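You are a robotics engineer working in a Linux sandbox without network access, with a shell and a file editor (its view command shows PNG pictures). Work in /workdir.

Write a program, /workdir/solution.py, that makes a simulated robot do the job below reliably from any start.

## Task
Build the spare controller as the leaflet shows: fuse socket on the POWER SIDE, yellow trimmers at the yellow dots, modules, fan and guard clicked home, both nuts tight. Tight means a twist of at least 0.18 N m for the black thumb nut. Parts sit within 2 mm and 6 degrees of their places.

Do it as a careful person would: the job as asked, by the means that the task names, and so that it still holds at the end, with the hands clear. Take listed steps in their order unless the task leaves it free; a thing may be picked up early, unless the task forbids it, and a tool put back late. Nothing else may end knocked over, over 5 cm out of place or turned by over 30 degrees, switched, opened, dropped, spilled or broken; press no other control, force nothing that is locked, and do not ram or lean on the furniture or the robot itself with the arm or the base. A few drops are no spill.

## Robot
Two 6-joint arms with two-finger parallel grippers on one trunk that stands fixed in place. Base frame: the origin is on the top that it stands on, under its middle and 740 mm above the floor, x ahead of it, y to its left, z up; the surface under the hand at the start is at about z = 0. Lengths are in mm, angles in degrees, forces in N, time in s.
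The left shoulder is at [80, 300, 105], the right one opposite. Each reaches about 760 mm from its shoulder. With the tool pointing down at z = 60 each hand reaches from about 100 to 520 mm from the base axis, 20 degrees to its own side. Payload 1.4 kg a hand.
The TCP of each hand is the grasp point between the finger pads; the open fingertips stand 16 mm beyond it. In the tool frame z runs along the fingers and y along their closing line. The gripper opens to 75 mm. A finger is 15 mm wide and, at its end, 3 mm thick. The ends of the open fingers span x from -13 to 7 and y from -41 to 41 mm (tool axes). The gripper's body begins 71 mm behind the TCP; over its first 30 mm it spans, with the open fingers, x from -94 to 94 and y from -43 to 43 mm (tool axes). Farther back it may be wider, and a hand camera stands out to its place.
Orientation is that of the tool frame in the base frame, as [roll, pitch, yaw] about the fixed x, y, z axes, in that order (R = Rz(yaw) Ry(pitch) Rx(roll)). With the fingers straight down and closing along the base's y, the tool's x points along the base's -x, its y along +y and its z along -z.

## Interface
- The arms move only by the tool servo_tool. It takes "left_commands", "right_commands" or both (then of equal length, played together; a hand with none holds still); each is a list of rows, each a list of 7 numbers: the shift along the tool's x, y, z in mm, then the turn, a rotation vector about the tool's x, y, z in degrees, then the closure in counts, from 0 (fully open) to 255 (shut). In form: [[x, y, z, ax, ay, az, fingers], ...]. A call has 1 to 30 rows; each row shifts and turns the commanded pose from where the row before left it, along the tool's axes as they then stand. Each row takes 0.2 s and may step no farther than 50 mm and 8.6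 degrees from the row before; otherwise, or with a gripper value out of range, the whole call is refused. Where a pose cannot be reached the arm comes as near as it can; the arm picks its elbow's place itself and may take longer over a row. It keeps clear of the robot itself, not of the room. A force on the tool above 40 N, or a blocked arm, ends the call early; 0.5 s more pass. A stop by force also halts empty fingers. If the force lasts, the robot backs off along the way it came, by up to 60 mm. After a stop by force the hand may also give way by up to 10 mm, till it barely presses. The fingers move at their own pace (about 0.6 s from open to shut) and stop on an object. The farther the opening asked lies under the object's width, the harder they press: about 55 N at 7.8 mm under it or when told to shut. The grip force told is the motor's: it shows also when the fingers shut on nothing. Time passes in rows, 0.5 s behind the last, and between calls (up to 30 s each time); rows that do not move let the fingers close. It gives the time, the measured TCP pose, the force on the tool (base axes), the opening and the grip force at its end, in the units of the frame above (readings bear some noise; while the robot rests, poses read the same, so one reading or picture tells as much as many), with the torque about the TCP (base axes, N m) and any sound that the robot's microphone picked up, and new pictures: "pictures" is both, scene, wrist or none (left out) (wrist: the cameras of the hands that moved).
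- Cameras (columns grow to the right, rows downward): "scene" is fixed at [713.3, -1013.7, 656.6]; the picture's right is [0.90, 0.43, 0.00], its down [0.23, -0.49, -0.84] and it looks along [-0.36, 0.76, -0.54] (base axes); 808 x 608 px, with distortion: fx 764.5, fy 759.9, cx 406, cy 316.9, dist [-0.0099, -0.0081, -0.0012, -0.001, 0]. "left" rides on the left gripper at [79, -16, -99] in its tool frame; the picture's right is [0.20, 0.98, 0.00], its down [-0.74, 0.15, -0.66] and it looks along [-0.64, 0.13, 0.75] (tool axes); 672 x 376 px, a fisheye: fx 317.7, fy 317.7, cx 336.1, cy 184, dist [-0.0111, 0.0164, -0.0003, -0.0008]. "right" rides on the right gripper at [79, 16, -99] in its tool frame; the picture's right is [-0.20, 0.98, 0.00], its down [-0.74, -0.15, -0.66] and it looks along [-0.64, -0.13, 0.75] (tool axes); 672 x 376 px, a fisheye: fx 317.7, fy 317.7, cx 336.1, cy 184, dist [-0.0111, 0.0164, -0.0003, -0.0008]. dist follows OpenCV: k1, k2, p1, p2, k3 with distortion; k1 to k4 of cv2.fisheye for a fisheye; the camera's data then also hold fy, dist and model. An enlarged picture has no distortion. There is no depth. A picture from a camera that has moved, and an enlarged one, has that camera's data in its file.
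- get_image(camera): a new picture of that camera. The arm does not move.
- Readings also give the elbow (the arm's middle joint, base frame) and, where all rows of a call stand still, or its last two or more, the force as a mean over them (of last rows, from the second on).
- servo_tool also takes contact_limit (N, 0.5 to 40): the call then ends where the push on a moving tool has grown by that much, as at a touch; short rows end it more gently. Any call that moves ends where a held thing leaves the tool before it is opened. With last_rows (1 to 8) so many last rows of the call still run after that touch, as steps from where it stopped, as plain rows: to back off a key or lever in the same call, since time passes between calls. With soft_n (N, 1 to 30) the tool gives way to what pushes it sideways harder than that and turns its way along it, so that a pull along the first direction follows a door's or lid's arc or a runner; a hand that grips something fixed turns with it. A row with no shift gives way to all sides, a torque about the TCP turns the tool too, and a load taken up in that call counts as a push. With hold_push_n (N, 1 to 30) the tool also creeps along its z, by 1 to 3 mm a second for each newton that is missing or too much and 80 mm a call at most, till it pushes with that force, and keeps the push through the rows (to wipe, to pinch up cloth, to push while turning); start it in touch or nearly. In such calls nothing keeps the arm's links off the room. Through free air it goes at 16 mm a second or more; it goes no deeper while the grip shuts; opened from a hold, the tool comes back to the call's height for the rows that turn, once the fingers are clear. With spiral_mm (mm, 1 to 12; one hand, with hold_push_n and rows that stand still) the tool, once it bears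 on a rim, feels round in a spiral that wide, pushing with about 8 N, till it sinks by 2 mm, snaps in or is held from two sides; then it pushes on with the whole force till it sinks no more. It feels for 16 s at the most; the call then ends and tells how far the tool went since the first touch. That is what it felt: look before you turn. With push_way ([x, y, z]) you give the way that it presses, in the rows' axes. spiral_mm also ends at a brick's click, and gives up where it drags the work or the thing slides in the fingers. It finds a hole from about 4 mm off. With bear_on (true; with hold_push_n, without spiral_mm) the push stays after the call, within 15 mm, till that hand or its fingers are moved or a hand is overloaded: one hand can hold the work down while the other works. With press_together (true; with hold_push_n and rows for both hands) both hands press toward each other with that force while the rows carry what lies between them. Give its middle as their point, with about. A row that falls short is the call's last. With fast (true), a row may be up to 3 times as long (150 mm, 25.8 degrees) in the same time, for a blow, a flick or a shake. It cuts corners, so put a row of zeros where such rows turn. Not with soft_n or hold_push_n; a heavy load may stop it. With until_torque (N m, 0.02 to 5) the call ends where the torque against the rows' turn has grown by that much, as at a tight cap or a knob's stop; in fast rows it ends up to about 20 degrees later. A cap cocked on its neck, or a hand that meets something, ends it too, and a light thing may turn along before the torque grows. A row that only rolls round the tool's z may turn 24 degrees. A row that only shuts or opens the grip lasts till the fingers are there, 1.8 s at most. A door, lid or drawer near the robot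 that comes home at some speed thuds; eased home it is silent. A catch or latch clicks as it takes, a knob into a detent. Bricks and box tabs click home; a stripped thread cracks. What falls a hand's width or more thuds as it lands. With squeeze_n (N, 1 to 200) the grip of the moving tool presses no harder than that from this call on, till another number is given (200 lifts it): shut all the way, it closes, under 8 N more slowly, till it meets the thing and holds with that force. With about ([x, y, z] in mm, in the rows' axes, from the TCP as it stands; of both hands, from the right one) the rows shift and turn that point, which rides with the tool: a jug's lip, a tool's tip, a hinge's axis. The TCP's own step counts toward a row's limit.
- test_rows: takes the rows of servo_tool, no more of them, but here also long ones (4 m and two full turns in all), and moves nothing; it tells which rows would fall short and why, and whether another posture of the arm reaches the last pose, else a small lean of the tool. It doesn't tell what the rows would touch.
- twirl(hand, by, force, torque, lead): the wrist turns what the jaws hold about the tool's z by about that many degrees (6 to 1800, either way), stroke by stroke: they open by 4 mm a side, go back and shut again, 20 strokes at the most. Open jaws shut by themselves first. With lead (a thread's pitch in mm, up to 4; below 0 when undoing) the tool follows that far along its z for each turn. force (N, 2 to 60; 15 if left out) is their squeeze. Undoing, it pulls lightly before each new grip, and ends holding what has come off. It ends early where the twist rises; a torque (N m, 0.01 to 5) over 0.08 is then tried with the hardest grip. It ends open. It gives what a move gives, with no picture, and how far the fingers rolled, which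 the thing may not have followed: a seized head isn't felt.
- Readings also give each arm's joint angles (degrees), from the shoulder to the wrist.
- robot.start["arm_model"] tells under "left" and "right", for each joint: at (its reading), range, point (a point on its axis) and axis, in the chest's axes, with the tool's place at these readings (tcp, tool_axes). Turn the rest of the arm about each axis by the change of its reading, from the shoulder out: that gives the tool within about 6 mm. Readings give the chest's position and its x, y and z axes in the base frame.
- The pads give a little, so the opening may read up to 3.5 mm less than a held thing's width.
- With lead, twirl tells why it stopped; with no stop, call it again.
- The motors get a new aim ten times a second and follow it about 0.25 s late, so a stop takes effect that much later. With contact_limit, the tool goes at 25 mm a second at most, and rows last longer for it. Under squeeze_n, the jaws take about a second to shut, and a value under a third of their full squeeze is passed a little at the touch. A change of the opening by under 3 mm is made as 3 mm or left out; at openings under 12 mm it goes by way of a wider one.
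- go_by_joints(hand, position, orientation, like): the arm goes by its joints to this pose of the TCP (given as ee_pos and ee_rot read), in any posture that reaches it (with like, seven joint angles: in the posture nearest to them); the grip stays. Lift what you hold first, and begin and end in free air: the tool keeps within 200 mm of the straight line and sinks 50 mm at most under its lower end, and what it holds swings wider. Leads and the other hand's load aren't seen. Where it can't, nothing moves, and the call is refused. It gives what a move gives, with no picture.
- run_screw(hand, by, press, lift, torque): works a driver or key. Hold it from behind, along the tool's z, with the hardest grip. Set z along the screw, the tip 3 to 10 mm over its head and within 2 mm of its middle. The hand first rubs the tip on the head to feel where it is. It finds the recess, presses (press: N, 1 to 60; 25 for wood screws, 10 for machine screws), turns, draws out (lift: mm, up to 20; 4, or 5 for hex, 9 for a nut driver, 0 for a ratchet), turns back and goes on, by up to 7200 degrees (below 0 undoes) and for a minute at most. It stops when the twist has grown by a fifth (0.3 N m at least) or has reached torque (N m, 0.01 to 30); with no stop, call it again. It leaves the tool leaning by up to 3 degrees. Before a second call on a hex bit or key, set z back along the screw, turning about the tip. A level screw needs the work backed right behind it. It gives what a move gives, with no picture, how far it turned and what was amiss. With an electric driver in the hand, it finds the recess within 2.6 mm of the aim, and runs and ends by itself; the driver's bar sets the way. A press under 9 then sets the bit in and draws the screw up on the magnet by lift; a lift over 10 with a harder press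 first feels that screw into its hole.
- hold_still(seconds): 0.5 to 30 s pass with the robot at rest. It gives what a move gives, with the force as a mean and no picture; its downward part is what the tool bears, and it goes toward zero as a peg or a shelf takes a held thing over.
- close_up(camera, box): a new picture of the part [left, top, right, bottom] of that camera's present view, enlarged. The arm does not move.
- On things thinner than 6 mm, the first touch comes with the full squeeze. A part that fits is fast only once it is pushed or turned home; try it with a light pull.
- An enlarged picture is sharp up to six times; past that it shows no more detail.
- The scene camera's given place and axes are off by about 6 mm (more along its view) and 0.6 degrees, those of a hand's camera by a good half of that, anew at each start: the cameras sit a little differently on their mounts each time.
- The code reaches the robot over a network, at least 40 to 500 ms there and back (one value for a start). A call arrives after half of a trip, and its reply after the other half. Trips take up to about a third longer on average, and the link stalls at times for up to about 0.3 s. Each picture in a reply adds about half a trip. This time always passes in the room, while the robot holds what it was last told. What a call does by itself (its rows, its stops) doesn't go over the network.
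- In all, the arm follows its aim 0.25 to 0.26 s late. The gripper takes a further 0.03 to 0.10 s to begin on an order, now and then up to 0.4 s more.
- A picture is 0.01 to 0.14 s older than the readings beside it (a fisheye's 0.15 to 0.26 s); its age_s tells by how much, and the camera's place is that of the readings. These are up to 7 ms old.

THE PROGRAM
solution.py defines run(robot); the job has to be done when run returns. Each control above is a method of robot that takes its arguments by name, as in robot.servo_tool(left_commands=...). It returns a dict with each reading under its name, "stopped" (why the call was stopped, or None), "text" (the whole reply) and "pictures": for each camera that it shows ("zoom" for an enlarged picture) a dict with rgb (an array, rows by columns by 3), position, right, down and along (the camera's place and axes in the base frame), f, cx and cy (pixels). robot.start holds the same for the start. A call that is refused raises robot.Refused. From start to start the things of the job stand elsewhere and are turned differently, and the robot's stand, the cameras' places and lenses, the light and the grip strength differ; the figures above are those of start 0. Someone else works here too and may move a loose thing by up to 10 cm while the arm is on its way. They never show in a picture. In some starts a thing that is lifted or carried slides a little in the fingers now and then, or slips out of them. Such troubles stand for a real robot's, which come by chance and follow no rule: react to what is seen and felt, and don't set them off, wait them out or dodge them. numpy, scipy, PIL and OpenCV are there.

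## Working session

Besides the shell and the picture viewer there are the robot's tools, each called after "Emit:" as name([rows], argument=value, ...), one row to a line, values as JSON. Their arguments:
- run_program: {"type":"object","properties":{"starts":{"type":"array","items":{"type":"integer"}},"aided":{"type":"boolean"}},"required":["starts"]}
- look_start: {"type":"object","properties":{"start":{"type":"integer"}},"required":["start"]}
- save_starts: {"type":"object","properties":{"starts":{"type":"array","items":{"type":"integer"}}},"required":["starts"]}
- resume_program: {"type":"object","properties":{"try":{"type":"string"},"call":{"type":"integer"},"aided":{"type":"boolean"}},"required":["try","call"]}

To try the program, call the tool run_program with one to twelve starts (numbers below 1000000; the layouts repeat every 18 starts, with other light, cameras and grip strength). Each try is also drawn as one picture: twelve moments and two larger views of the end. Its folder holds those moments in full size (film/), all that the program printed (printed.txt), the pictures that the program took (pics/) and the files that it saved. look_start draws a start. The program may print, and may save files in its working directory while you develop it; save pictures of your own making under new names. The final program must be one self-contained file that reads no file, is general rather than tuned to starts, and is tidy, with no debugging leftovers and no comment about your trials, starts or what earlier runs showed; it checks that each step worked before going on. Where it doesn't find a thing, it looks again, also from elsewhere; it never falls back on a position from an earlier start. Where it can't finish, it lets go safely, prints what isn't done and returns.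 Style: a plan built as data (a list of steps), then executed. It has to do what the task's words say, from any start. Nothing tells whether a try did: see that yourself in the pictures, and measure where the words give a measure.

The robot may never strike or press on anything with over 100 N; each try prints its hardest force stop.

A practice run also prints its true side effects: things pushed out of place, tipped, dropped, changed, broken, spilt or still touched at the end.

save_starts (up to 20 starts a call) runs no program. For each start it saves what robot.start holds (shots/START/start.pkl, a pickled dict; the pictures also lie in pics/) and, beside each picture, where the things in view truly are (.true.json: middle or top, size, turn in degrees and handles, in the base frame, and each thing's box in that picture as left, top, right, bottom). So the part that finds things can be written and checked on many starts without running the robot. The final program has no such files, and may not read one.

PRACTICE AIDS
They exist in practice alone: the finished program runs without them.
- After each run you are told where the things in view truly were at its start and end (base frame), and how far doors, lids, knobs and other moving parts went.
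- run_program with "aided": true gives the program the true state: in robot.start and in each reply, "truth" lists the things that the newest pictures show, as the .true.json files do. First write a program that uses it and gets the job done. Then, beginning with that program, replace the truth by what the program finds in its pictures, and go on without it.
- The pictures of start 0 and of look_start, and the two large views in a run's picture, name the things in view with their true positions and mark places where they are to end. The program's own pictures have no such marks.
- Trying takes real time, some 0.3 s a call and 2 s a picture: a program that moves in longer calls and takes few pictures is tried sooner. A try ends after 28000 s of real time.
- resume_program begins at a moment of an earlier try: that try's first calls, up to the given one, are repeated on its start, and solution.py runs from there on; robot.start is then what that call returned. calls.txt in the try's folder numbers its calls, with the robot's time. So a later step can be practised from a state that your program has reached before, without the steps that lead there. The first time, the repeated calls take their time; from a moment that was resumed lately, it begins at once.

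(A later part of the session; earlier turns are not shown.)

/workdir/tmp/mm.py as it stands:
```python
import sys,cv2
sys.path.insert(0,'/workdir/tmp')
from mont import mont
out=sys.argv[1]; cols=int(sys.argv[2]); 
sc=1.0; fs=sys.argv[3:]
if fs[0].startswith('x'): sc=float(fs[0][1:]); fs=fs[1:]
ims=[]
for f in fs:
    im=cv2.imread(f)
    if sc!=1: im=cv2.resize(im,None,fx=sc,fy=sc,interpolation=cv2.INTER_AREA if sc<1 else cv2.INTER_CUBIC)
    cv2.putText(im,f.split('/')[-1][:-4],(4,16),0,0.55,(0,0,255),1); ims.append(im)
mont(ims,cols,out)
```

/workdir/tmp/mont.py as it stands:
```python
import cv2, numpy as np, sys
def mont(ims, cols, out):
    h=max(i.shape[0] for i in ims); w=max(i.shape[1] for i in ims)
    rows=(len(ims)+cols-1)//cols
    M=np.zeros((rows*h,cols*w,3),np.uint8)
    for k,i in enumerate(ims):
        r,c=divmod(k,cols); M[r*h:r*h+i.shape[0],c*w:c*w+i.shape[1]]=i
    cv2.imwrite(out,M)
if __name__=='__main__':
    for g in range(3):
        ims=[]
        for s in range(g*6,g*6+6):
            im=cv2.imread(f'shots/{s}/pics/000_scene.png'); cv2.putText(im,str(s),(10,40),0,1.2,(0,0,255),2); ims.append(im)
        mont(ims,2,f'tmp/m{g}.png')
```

```bash
cd /workdir; grep -v -E ' lag ' runs/050_start118/log.txt | awk '($1>=277 && $1<=293) || /spot driver/ && $1<277' | cut -c1-150; grep -E 'route driver|set down' runs/050_start118/log.txt | head -8; cd runs/050_start118/v; ls | awk -F'[_.]' '$1>=277 && $1<=293' | grep jpg
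```

```text
29 spot driver 0.74x0.71/1.00 [530.2  68.6   8.2  -0.3]
29 spot driver 0.70x0.68/1.00 [205.2 203.7   8.   -1.4]
29 spot driver 0.81x0.55/0.90 [264.9 313.8  11.5  -1.2]
32 spot driver 0.83x0.87/1.00 [268.  295.   11.    0.5]
35 spot driver 0.83x0.85/0.98 [267.6 294.2  11.   -0.4]
57 spot driver 0.82x0.77/0.90 [208.2 175.3   8.   -3.6]
57 spot driver 0.62x0.76/1.00 [190.3 458.    8.   -2.4]
60 spot driver 0.87x0.95/1.00 [208.3 174.8   8.   -1.4]
100 spot driver 0.80x0.90/1.00 [186.7 457.9   8.   -1. ]
119 spot driver 0.80x0.90/1.00 [197.1 498.8  12.1  -4.5]
147 spot driver 0.89x0.94/1.00 [208.5 175.2   8.   -1.1]
166 spot driver 0.89x0.93/1.00 [365.8 559.8   8.   -2.9]
185 spot driver 0.86x0.91/1.00 [416.3 407.5  12.1  -2.4]
214 spot driver 0.95x0.91/1.00 [552.8  30.3   8.5   0.2]
217 spot driver 0.75x0.90/1.00 [553.2  30.9   8.    2. ]
220 spot driver 0.79x0.88/1.00 [552.   30.2   8.    2.2]
250 spot driver 0.84x0.91/1.00 [412.8 -39.6  12.1   1.7]
277 CHECKPOINT driver 3 offered  [wall 1147 cpu 226 mem 342] t=619
277 CHECKPOINT driver 3 done  [wall 1147 cpu 226 mem 342] t=619
289 spot rail 0.85x0.93/1.00 [265.7 637.6   6.   -0. ]
289 spot terminal block 0.82x0.85/1.00 [388.8 295.3   6.8  -1.2]
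289 spot driver 0.72x0.75/0.94 [308.8 410.7  23.3  -0.7]
289 spot driver 0.70x0.62/1.00 [379.7 158.3   8.1  -0.5]
293 survey  [308.8 410.7  23.3]
293 route driver left  [  1.    4.   14.    1.3 312.9 395.7  23.5]
35 route driver left  [904.8   3.8  24.1   7.3 267.6 294.2  11. ]
44 set down  [199.2 458.6   9.    1.    5.9   2.8   0.   -0.1]
100 route driver left  [  2.5   8.   14.2  48.9 186.7 457.9   8. ]
109 set down  [195.1 502.4   0.4  -4.   42.2   1.3   0.    1. ]
119 route driver left  [  1.    8.   14.2   0.1 197.1 498.8  12.1]
147 route driver left  [  4.    4.   24.1  48.1 208.5 175.2   8. ]
156 set down  [360.  570.7   9.    1.   46.9   2.8   0.   -0.1]
166 route driver left  [  2.4   8.   14.2  49.  365.8 559.8   8. ]
0293_survey.jpg
```

```bash
cd /workdir; grep -v -E ' lag ' runs/050_start118/log.txt | awk '($1>=28 && $1<=33)' | cut -c1-120; python tmp/mm.py tmp/a.png 2 runs/050_start118/v/0293_survey.jpg runs/050_start118/v/0296_sight_driver.jpg
```

```text
29 calibrate 0.81x0.94/0.90 [ 1.29 -0.37  0.13  0.23  0.22 -0.15]
29 trim  [-0.04  0.39 -0.5   2.07  0.99 -3.24 -0.91]
29 spot hood 0.93x0.84/0.99 [471.3 646.7  22.7  -9.1]
29 spot tray 0.56x0.89/0.89 [275.6 123.2   6.1  -0.1]
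29 spot board 0.93x0.64/1.00 [304.4 695.5  14.4  -6.2]
29 spot rail 0.84x0.93/1.00 [264.3 551.8   6.   -0. ]
29 spot fuse 0.73x0.89/1.00 [215.1 259.    4.   -0.1]
29 spot terminal block 0.83x0.86/1.00 [388.9 295.    6.8  -1.3]
29 spot driver 0.74x0.71/1.00 [530.2  68.6   8.2  -0.3]
29 spot driver 0.70x0.68/1.00 [205.2 203.7   8.   -1.4]
29 spot driver 0.81x0.55/0.90 [264.9 313.8  11.5  -1.2]
29 spot fan 0.60x0.86/0.91 [415.5 229.7   9.6  -0. ]
29 spot nut 0.67x0.76/1.00 [446.1 330.8   7.7  -1.5]
29 spot nut 0.71x0.68/1.00 [403.4 499.    7.7  -2.2]
32 spot fuse 0.63x0.97/1.00 [218.4 235.1   3.5  -6.1]
32 spot driver 0.83x0.87/1.00 [268.  295.   11.    0.5]
32 survey  [288.3 344.8  33. ]
32 CHECKPOINT bearings  [wall 172 cpu 34 mem 342] t=72
```

View /workdir/tmp/a.png

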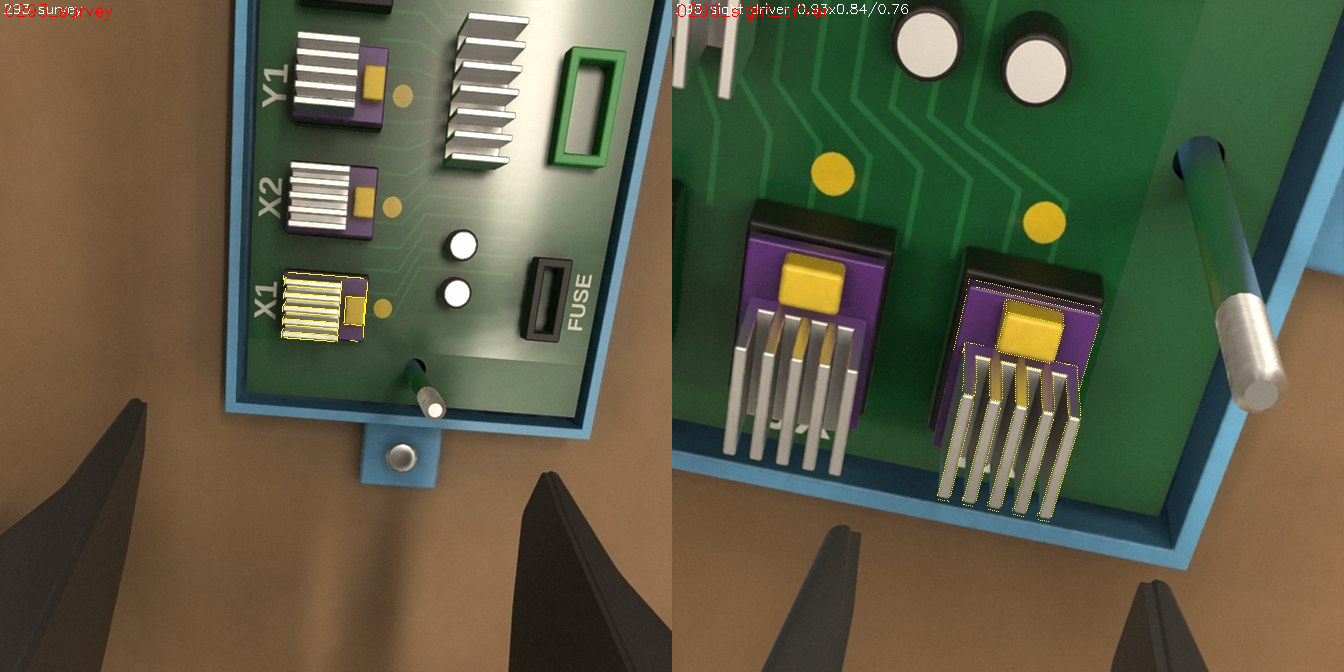

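```bash
cd /workdir; cat tmp/t9.py | head -40; ls runs/050_start118/pics | head -24 | tr '\n' ' '
```

```text
import sys; sys.path.insert(0,'/workdir/dev')
import lib
from sv import *
L=[]
lib.DEV=lambda tag,v=None,fits=(),data=None,quiet=False: L.append((tag,fits[0][1]))
for s in eval(sys.argv[1]):
    t0=time.time(); b,v=offline_bench(s); L.clear()
    for a in b.arms: v.arms+=a.bodies(a.joints)
    b.spot(v,'hood'); b.spot(v,'base')
    if b.lacks('base'): print(s,'no base'); continue
    base=b.one('base'); b.veil(v,base); seen=v.refine(BASE,base.pose,(10,3),3).pose
    point=v.on_level(v.project(carry(seen,10*UP)),10)[0]
    base.pose,base.seated=pose(point*(1,1,0),(0,0,heading(seen[:3,0]))),True; b.things=[base]
    b.spot_leaflet(v)
    for n in SPOTTING_ORDER: b.spot(v,n)
    b.chart(v); P=parts(s); out=[]
    off=np.median([min((np.array(t['centre'])-x.middle for x in b.all(t['kind'])),key=norm) for t in P if b.all(t['kind'])],0)*(1,1,0)
    for x in b.loose():
        if not any(t['kind']==x.kind.name and norm((np.array(t['centre'])-x.middle-off)[:2])<22 for t in P): out.append('EXTRA '+x.kind.name); b.things.remove(x)
    for t in P:
        k=KINDS[t['kind']]; c=np.array(t['centre'])-off; m=[x for x in b.all(t['kind']) if norm((c-x.middle)[:2])<22]
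        if not m: out.append('MISS '+t['kind']+('(hidden)' if v.hidden(v.project(c[None]),np.array([norm(v.eye-c)-40]))[0] else ''))
        if k.name in('board','hood') and m: continue
        if m:
            x=m[0]; c=x.middle; b.things.remove(x); err=abs(np.degrees(np.arccos(x.pose[2,2]))-t['tilt'])
            if err>20: out.append(f'ATT {k.name}')
        opts=[spin(z=t['yaw']+a)@r for r in (k.lying if t['tilt']>45 else k.rests[:1]) for a in ((0,180) if k.name=='driver' else (0,))]
        att=min(opts,key=lambda o:k.apart(o,x.pose)) if m else opts[0]
        if m and k.apart(att,x.pose)>25: out.append(f'YAW {k.name} {k.apart(att,x.pose):.0f}')
        b.things.append(Thing(k,k.resting(att,c,max(t['foot_top_z'][0],0))))
        if not m: b.bare[tuple(slice(int(q-45),int(q+45)) for q in (c[:2]-MAP_CORNER)[::-1])]=True
    print(s%18,f'{time.time()-t0:.0f}s',out,'low:',[(n[5:9],round(float(f.score),2)) for n,f in L if f.score<.55],'lacks',[n for n in('tray','rail','leaflet') if b.lacks(n)],flush=True)
    pickle.dump(([(x.kind.name,x.pose) for x in b.things],np.packbits(b.seen),np.packbits(b.bare)),open(f'tmp/bench{s}.pkl','wb'))
000_left.json 000_left.png 000_right.json 000_right.png 000_scene.json 000_scene.png 007_scene.json 007_scene.png 008_zoom.json 008_zoom.png 009_zoom.json 009_zoom.png 010_zoom.json 010_zoom.png 011_zoom.json 011_zoom.png 012_zoom.json 012_zoom.png 013_zoom.json 013_zoom.png 014_zoom.json 014_zoom.png 015_zoom.json 015_zoom.png 
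```

```bash
cd /workdir; ls; wc -l src/*.py; cat src/f_bench.py
```

```text
dev
pics
runs
shots
solution.py
src
start0
tmp
    85 src/a_head.py
   148 src/b_shape.py
   151 src/c_parts.py
   411 src/d_view.py
   281 src/e_arm.py
   191 src/f_bench.py
    32 src/g_calibration.py
   280 src/h_plan.py
    88 src/i_move.py
   214 src/j_look.py
   146 src/k_handle.py
   230 src/l_fit.py
   154 src/m_job.py
  2411 total


# ---------------------------------------------------------------- the bench

MAP_CORNER, MAP_SIZE = np.array([-500, -1000]), (1500, 2000)
CLUTTER_HEIGHT = 22
GOOD_FIT = 0.42


@dataclass(eq=False)
class Thing:
    kind: Kind
    pose: np.ndarray
    error: float = 4.0      # how far off its pose may be
    seated: bool = False

    @property
    def middle(self):
        return carry(self.pose, self.kind.shape.middle)

    @property
    def foot(self):
        return carry(self.pose, self.kind.shape.corners)[:, 2].min()

    def towing_point(self, way):
        """A point on its top, so far back that a pull along this way does not tip it."""
        corners = carry(self.pose, self.kind.shape.corners) - self.middle
        halves = np.ptp(self.kind.shape.corners, axis=0) / 2
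        half = min(abs(corners @ way).max(), 1 / abs(way @ self.pose[:3, :3] / halves).max())
        return self.middle + corners[:, 2].max() * UP + way * np.clip(half - 3.2 * corners[:, 2].max(), 4 - half, 0)

    def spans(self, point):
        """Whether a point lies over or under it."""
        return (abs(carry(inv(self.pose), point))[:2] < self.kind.shape.bounds[0, 1, :2]).all()


def on_map(grid, points):
    cells = np.clip(np.round(points[..., :2] - MAP_CORNER).astype(int), 0, np.array(MAP_SIZE) - 1)
    return grid[cells[..., 1], cells[..., 0]]


def nearest(kind, frame, reference):
    """Of the poses in which a part looks the same, the one nearest to a reference."""
    return min((frame @ turn for turn in kind.turns), key=lambda each: norm(turn_of(inv(reference) @ each)))


def levelled(view, kind, fit):
    """The fit of a part that rests level, if that does about as well."""
    for rest, turn in itertools.product([*kind.rests, *kind.fallen], kind.turns):
        up = (fit.pose @ turn)[:3, :3] @ rest[2, :3]
        if angle_between(up, UP) < 6 and kind.shape.radius < 45:
            middle = carry(fit.pose, kind.shape.middle)
            guess = pose(middle) @ aligning(up, UP) @ pose(-middle) @ fit.pose
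            level = view.refine(kind.shape, guess, (5, 5, 3, 0.5, 0.5, 5), 1)
            return level if level.score > fit.score - 0.06 else fit
    return fit


class Bench:
    """What is known of the things on the bench, and of the room that they leave."""

    def __init__(self, arms):
        self.arms, self.things = arms, []
        self.seen, self.bare = np.zeros((2, *MAP_SIZE[::-1]), bool)

    def all(self, name):
        return [thing for thing in self.things if thing.kind.name == name]

    def one(self, name):
        return self.all(name)[0]

    def lacks(self, name):
        return KINDS[name].count - len(self.all(name))

    def loose(self, name=None):
        held = [arm.held for arm in self.arms]
        return [thing for thing in (self.all(name) if name else self.things)
                if thing.kind.pinches and not thing.seated and thing not in held]

    def fixtures(self):
        return [(STAND, np.eye(4))] + [(BACKDROP, leaflet.pose) for leaflet in self.all("leaflet")]

    def veil(self, view, *but):
        """Tells a view what may hide things in it."""
        things = [(thing.kind.shape, thing.pose) for thing in self.things if thing not in but]
        view.blockers = self.fixtures() + things + view.arms

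    def level(self, kind, point):
        """The height at which a kind of thing would lie at this point."""
        if kind.shape.radius > 45:
            return RIM * any(base.spans(point) for base in self.all("base"))
        return max([thing.pose[2, 3] + thing.kind.floor for thing in self.things
                    if thing.kind.floor and thing.spans(point)], default=0.0)

    def put(self, thing, frame):
        """Notes where a loose thing was seen. Its height is known better than the cameras tell it."""
        thing.pose = frame
        level = self.level(thing.kind, thing.middle)
        gap = thing.foot - level
        propped = thing.kind.name == "board" and (gap > 3 or level > 0)
        if abs(gap) < 8 + 4 * thing.error and not propped:
            thing.pose = moved(frame, -gap * UP)

    def heights(self, arm, *but, clutter=CLUTTER_HEIGHT):
        """A map of the heights that this arm's hand has to clear."""
        others = [body for other in self.arms for body in other.bodies(other.parked)[:1 if other is arm else None]]
        bodies = [(shape, frame, 8.0) for shape, frame in self.fixtures() + others]
        bodies += [(thing.kind.shape, thing.pose, thing.error) for thing in self.things
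                   if thing not in (*but, arm.held) and thing.kind.name != "leaflet"]
        solids = [(carry(frame, np.r_[solid.foot, solid.top]), margin)
                  for shape, frame, margin in bodies for solid in shape.solids]
        grid = np.float32(self.seen & ~self.bare) * clutter
        layer = np.zeros_like(grid)
        for corners, margin in sorted(solids, key=lambda solid: solid[0][:, 2].max()):
            paint_over(layer, corners[:, :2] - MAP_CORNER, corners[:, 2].max(), margin)
        return np.maximum(grid, layer)

    def chart(self, view):
        """Notes where the view shows bare bench, and where something unknown."""
        self.veil(view)
        ground = inv(view.camera) @ pose((*MAP_CORNER, 4))
        seen, bare = (cv2.warpPerspective(np.uint8(mask), view.lens @ ground[:3, [0, 1, 3]], MAP_SIZE,
                                          flags=cv2.WARP_INVERSE_MAP | cv2.INTER_NEAREST)
                      for mask in (~view.covered(margin=8), view.bench > 0.5))
        ahead = np.greater.outer(ground[2, 1] * np.arange(MAP_SIZE[1]) + ground[2, 3],
                                 -ground[2, 0] * np.arange(MAP_SIZE[0]))
        seen = (seen > 0) & ahead
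        odd = cv2.morphologyEx(np.uint8(seen & (bare == 0)), cv2.MORPH_OPEN, np.ones((7, 7)))
        known = np.zeros_like(odd)
        for thing in self.things:
            paint_over(known, carry(thing.pose, thing.kind.shape.corners)[:, :2] - MAP_CORNER, 1, 12)
        self.bare[seen] = odd[seen] == 0
        self.seen = (self.seen | seen) & (self.bare | (known == 0))

    def taken(self, thing):
        """Whether one of its kind, or a loose thing of about its size, is known in a thing's place already."""
        radius = thing.kind.shape.radius
        rivals = [other for other in self.things if other.kind is thing.kind
                  or not other.seated and 0.5 < other.kind.shape.radius / radius < 2]
        return any(norm(other.middle - thing.middle) < (0.9 if other.kind is thing.kind else 0.6) * radius
                   for other in rivals)

    def within_station(self, point):
        bases = self.all("base")
        return not bases or norm(point[:2] - bases[0].middle[:2]) < 560

    def sightings(self, view, kind, close):
        """Fits of a kind of part to the unexplained patches of its paint, the best first."""
        radius, fits = kind.shape.radius, []
        give = 1 if radius < 30 or kind.name in ("base", "board", "hood") else 0.3 if close else 0.03
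        spread = (radius / 2, radius / 2, 4 if close else give * (1.5 + radius / 25), 3 * give, 3 * give, 15)
        for pixel in view.seeds(kind)[:12]:
            level = self.level(kind, view.on_level(pixel, 12)[0])
            point = view.on_level(pixel, level + 10)[0]
            if not self.within_station(point):
                continue
            attitudes = kind.attitudes(15 if radius < 45 else 7.5)
            fit = view.locate(kind, [kind.resting(each, point, level) for each in attitudes], 0.8 * radius, spread)
            if close and fit.score < 0.65 and fit.paints > 0.3 and (kind.lying or kind.name == "board"):
                leans = [spin(z=way) @ spin(x=25 if kind.lying else 8) @ spin(z=-way) for way in range(0, 360, 60)]
                guesses = [kind.resting(lean @ each, point, level) for lean in leans for each in attitudes]
                leaning = view.locate(kind, guesses, 0.8 * radius, (10, 10, 4, 12, 12, 15), keep=10)
                fit = leaning if leaning.score > fit.score + 0.05 else fit
            fits.append(levelled(view, kind, fit) if close else fit)
        return sorted(fits, key=lambda fit: -fit.evidence)

    def spot(self, view, name, close=False):
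        """Adds such things of a kind as are lacking and show in the view."""
        kind = KINDS[name]
        if not self.lacks(name):
            return
        self.veil(view)
        for fit in self.sightings(view, kind, close):
            thing = Thing(kind, fit.pose, 1.5 if close else 5.0)
            self.put(thing, fit.pose)
            if fit.evidence > GOOD_FIT and fit.shown > 0.5 and self.lacks(name) and not self.taken(thing):
                self.things.append(thing)
                DEV("spot " + name, view, [(kind.shape, fit)], np.r_[thing.middle, fit.pose[2, 3] - thing.pose[2, 3]], quiet=True)

    def spot_leaflet(self, view):
        """The leaflet leans somewhere along a long side of the base."""
        self.veil(view)
        base = self.one("base")
        level = pose(base.middle * (1, 1, 0), (0, 0, heading(base.pose[:3, 0])))
        guesses = [level @ turn @ pose((x, y, 0)) for turn in base.kind.turns
                   for x in (-40, 0, 40) for y in range(190, 260, 20)]
        fit = max((view.refine(LEAFLET, guess, (20, 20, 0.1, 0.1, 0.1, 5), 20, 200) for guess in guesses),
                  key=lambda fit: fit.evidence)
        if fit.score < 0.1:
            raise Trouble("the leaflet is not to be seen")
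        self.things.append(Thing(KINDS["leaflet"], fit.pose))
```

```bash
cd /workdir; cat src/j_look.py
```

```text
# ---------------------------------------------------------------- looking

SPOTTING_ORDER = ("hood", "tray", "board", "rail", "fuse", "terminal block", "driver", "radio", "fan", "guard", "nut")


def lettering(view, base_pose):
    """How much more print the base's floor shows on its -y side than on its +y side."""
    def print_on(side):
        strip = np.stack(np.meshgrid(np.linspace(-36, 36, 144), side * np.linspace(19, 27, 16), [3]), -1)[:, :, 0]
        light = view.tones_at(view.project(carry(base_pose, strip)))[..., 0]
        return np.median(light.reshape(16, 9, 16).std((0, 2)))
    return print_on(-1) - print_on(1)


class Looker(Mover):
    """Keeps the knowledge of the bench up to date."""

    def __init__(self, robot):
        super().__init__(robot)
        self.calibration = None
        self.scene, self.scene_error = robot.start["pictures"]["scene"], np.eye(4)

    def with_arms(self, view):
        for arm in self.arms:
            view.arms += arm.bodies(arm.joints)
            if arm.held:
                arm.held.pose = arm.tool @ arm.hold
        return view

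    def picture(self, arm, point, radius):
        return self.with_arms(arm.view(point, radius))

    def overview(self, turn=PARKED[0]):
        """The scene camera's view, with the arms turned out of its way."""
        for arm in self.arms:
            self.park(arm, np.r_[turn * arm.side, (PARKED if turn > 120 else FOLDED)[1:]])
        view = self.with_arms(scene_view(self.robot))
        view.camera = self.scene_error @ view.camera
        return view

    def spot_all(self, view, close):
        for name in SPOTTING_ORDER:
            self.bench.spot(view, name, close)
        self.bench.chart(view)

    def get_bearings(self):
        """Finds the base, its POWER SIDE, the leaflet and the parts, and makes the cameras agree."""
        self.bench.things, self.scene_error = [], np.eye(4)
        for turn in (PARKED[0], 100, 60):
            view = self.overview(turn)
            self.bench.spot(view, "hood")
            self.bench.spot(view, "base")
            if self.bench.all("base"):
                break
        else:
            raise Trouble("the base is not to be seen")
        base = self.bench.one("base")
        self.bench.veil(view, base)
        seen = view.refine(BASE, base.pose, (10, 3), 3).pose
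        point = view.on_level(view.project(carry(seen, 10 * UP)), 10)[0]
        base.pose, base.seated = pose(point * (1, 1, 0), (0, 0, heading(seen[:3, 0]))), True
        self.bench.spot_leaflet(view)
        self.calibration = Calibration(self.arms, base.pose)
        side = self.calibrate(min(self.arms, key=lambda arm: norm(arm.foot - base.middle)))
        if abs(side) < 0.1:
            raise Trouble("the words POWER SIDE are not to be read")
        base.pose, base.error = base.pose @ spin(z=180 * (side < 0)), 1.5
        turn = aligning(point - view.eye, carry(base.pose, 10 * UP) - view.eye)
        self.scene_error = pose(view.eye) @ turn @ pose(-view.eye)
        view.camera, self.bench.things = self.scene_error @ view.camera, [base]
        self.bench.spot_leaflet(view)
        self.spot_all(view, close=False)
        self.survey(base.middle, 115)
        for name in ("hood", "board"):
            if self.bench.lacks(name):
                self.search(name)

    def calibrate(self, arm):
        """Looks at the work from several sides; tells on which side the base's floor is lettered."""
        base, sides = self.bench.one("base"), []
        work = max((thing for thing in self.bench.things if thing.kind.floor and base.spans(thing.middle)
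                    and (thing.seated or thing.error < 2)), key=lambda thing: thing.pose[2, 3])
        for roll, pitch in ((0, 170), (70, 150), (-70, 150), (0, 125), (40, 170), (-40, 135), (0, 150)):
            def liking(joints):
                return (abs(joints[:, 5] - roll) + abs(joints[:, 1:4].sum(1) - pitch)) / 30
            joints = self.vantage(arm, work.pose[:3, 3], 280, liking=liking)
            if joints is None:
                continue
            arm.open_to(30, now=False)
            self.travel(arm, joints)
            if not sides and not arm.find_mount():
                continue
            view = self.picture(arm, work.middle, 135 if sides else 190)
            self.bench.veil(view, work, base)
            guesses = [work.pose @ spin(z=yaw) for yaw in ((0,) if sides else range(-8, 9, 2))]
            fit = view.locate(work.kind, guesses, 25 if sides else 70, (20, 6), apart=1)
            fit = view.mend(work.kind.shape, fit, (20, 6))
            DEV("calibrate", view, [(work.kind.shape, fit)], offset(fit.pose, work.pose))
            if fit.merit > 0.5:
                sides.append(lettering(view, fit.pose))
                found = self.calibration.add(arm, fit.pose @ inv(work.pose) @ base.pose, fit.spread)
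                change = nearest(base.kind, found, base.pose) @ inv(base.pose)
                self.scene_error = change @ self.scene_error
                for thing in self.bench.things:
                    thing.pose = change @ thing.pose
                DEV("trim", None, [], np.r_[arm.trim, sum(sides)])
            if len(sides) == 4:
                break
        arm.calibrated = len(sides) > 1
        if not arm.calibrated:
            raise Trouble(f"the {arm.name} hand's camera does not find the {work.kind.name}")
        return sum(sides)

    def face(self, point, distance, slant=0):
        """Brings a hand's camera over a point; gives that arm, or None if neither gets there."""
        for arm in sorted(self.arms, key=lambda arm: (not arm.calibrated, norm(arm.foot - point))):
            joints = self.vantage(arm, point, distance, slant)
            if joints is not None and not arm.calibrated:
                with suppress(Trouble):
                    self.calibrate(arm)
            if joints is not None and arm.calibrated:
                arm.open_to(FULL_OPENING, now=False)
                self.travel(arm, joints)
                return arm
        return None

    def survey(self, point, radius):
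        """Looks down on a place with a hand's camera, and finds all loose things there anew."""
        arm, bench = self.face(point, 1.2 * radius + 110), self.bench
        if arm is None:
            return
        view = self.picture(arm, point, radius)
        bench.veil(view, *bench.loose())
        shown = [thing for thing in bench.loose() if view.outline(thing.kind.shape, thing.pose, 100)[-1] > 0.8]
        bench.things = [thing for thing in bench.things if thing not in shown]
        self.spot_all(view, close=True)
        for thing in shown:
            if bench.lacks(thing.kind.name) and not bench.taken(thing):
                bench.veil(view)
                fit = view.locate(thing.kind, [thing.pose], 12, (6, 6, 4, 4, 4, 6))
                if fit.score > GOOD_FIT:
                    bench.put(thing, fit.pose)
                if fit.score > GOOD_FIT or not on_map(bench.bare, thing.middle):
                    thing.error = 1.5 if fit.score > GOOD_FIT else max(thing.error, 5.0)
                    bench.things.append(thing)
        DEV("survey", view, [(t.kind.shape, Fit(t.pose)) for t in self.bench.loose()], point)

    def search(self, name):
        """Looks for a loose part: from afar, then with the hands' cameras wherever the bench is not bare."""
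        bench, base = self.bench, self.bench.one("base")
        self.spot_all(self.overview(), close=False)
        doubt = cv2.blur(np.float32(~bench.bare & (bench.heights(self.arms[0], clutter=0) < 2)), (151, 151))
        grid = carry(base.pose, [(x, y, 0) for x in range(-480, 481, 160) for y in range(-320, 321, 160)])
        grid = [point for point in grid if point[0] > 60 and on_map(doubt, point) > 0]
        for point in sorted(grid, key=lambda point: norm(point - base.middle) / 1000 - min(on_map(doubt, point), 0.2)):
            if bench.loose(name):
                break
            self.survey(point, 135)
        if not bench.loose(name):
            raise Trouble(f"the {name} is nowhere to be found")

    def find(self, name, point):
        """The loose part of a kind that is nearest to a point, as a close look shows it."""
        bench = self.bench
        for _ in range(5):
            if not bench.loose(name):
                self.search(name)
            thing = min(bench.loose(name), key=lambda each: norm(each.middle - point))
            point, thing.error = thing.middle, max(thing.error, 5.0)
            self.survey(point, thing.kind.shape.radius + 65)
            found = [each for each in bench.loose(name) if norm(each.middle - point) < 40 and each.error < 2]
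            if found:
                return min(found, key=lambda each: norm(each.middle - point))
            bench.things = [each for each in bench.things if each is not thing]
            self.survey(point, 150)
        raise Trouble(f"the {name} is not to be made out")

    def sight(self, arm, thing, reach, spread):
        """The pose of a thing as this hand's camera sees it from where it is."""
        kind, shape = thing.kind, thing.kind.shape
        view = self.picture(arm, thing.middle, 1.1 * shape.radius + reach)
        self.bench.veil(view, thing)
        starts = view.locate(kind, [thing.pose], reach, spread), view.refine(shape, thing.pose, spread, reach / 4, 300)
        fit = view.hunt(shape, thing.pose, spread, [start.pose for start in starts])
        if shape.radius > 45 and fit.edges < 0.68:
            mended = view.mend(shape, fit, (8, 2.5))
            DEV("mend " + kind.name, view, [(shape, mended), (shape, fit)], offset(thing.pose, mended.pose))
            fit = mended if mended.merit > fit.merit + 0.08 else fit
        if kind.fallen and fit.edges < 0.74:        # it may lie in another way than was thought
            for other in self.bench.sightings(view, kind, close=True)[:1]:
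                DEV("other " + kind.name, view, [(shape, other), (shape, fit)], offset(thing.pose, other.pose))
                fit = other if other.merit > fit.merit + 0.08 else fit
        DEV("sight " + kind.name, view, [(shape, fit)], offset(thing.pose, fit.pose))
        if not fit.likely:
            raise Trouble(f"the {kind.name} is not where it was")
        return nearest(kind, fit.pose, thing.pose)

    def watch(self, thing, host):
        """The pose of a thing in the frame of its host, as the scene camera sees the two."""
        view = self.with_arms(scene_detail(self.robot, self.scene, host.middle, host.kind.shape.radius + 15))
        view.camera = self.scene_error @ view.camera
        self.bench.veil(view, host)
        first = view.refine(host.kind.shape, host.pose, (3, 0.7), 3)
        under = view.hunt(host.kind.shape, host.pose, (3, 0.7), [first.pose])
        self.bench.veil(view, thing, host)
        guess = under.pose @ inv(host.pose) @ thing.pose
        starts = [guess @ pose((x, y, 0)) for x, y in itertools.product((-6, -3, 0, 3, 6), repeat=2)]
        over = view.hunt(thing.kind.shape, guess, (3, 3, 2, 0.7, 0.7, 1), starts)
        DEV("watch " + thing.kind.name, view, [(thing.kind.shape, over), (host.kind.shape, under)], np.r_[offset(host.pose, under.pose), offset(inv(host.pose) @ thing.pose, inv(under.pose) @ over.pose)])
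        if min(under.score, over.score) < 0.7 * GOOD_FIT:
            raise Trouble(f"the {thing.kind.name} is not to be made out over the {host.kind.name}")
        return inv(under.pose) @ over.pose
```

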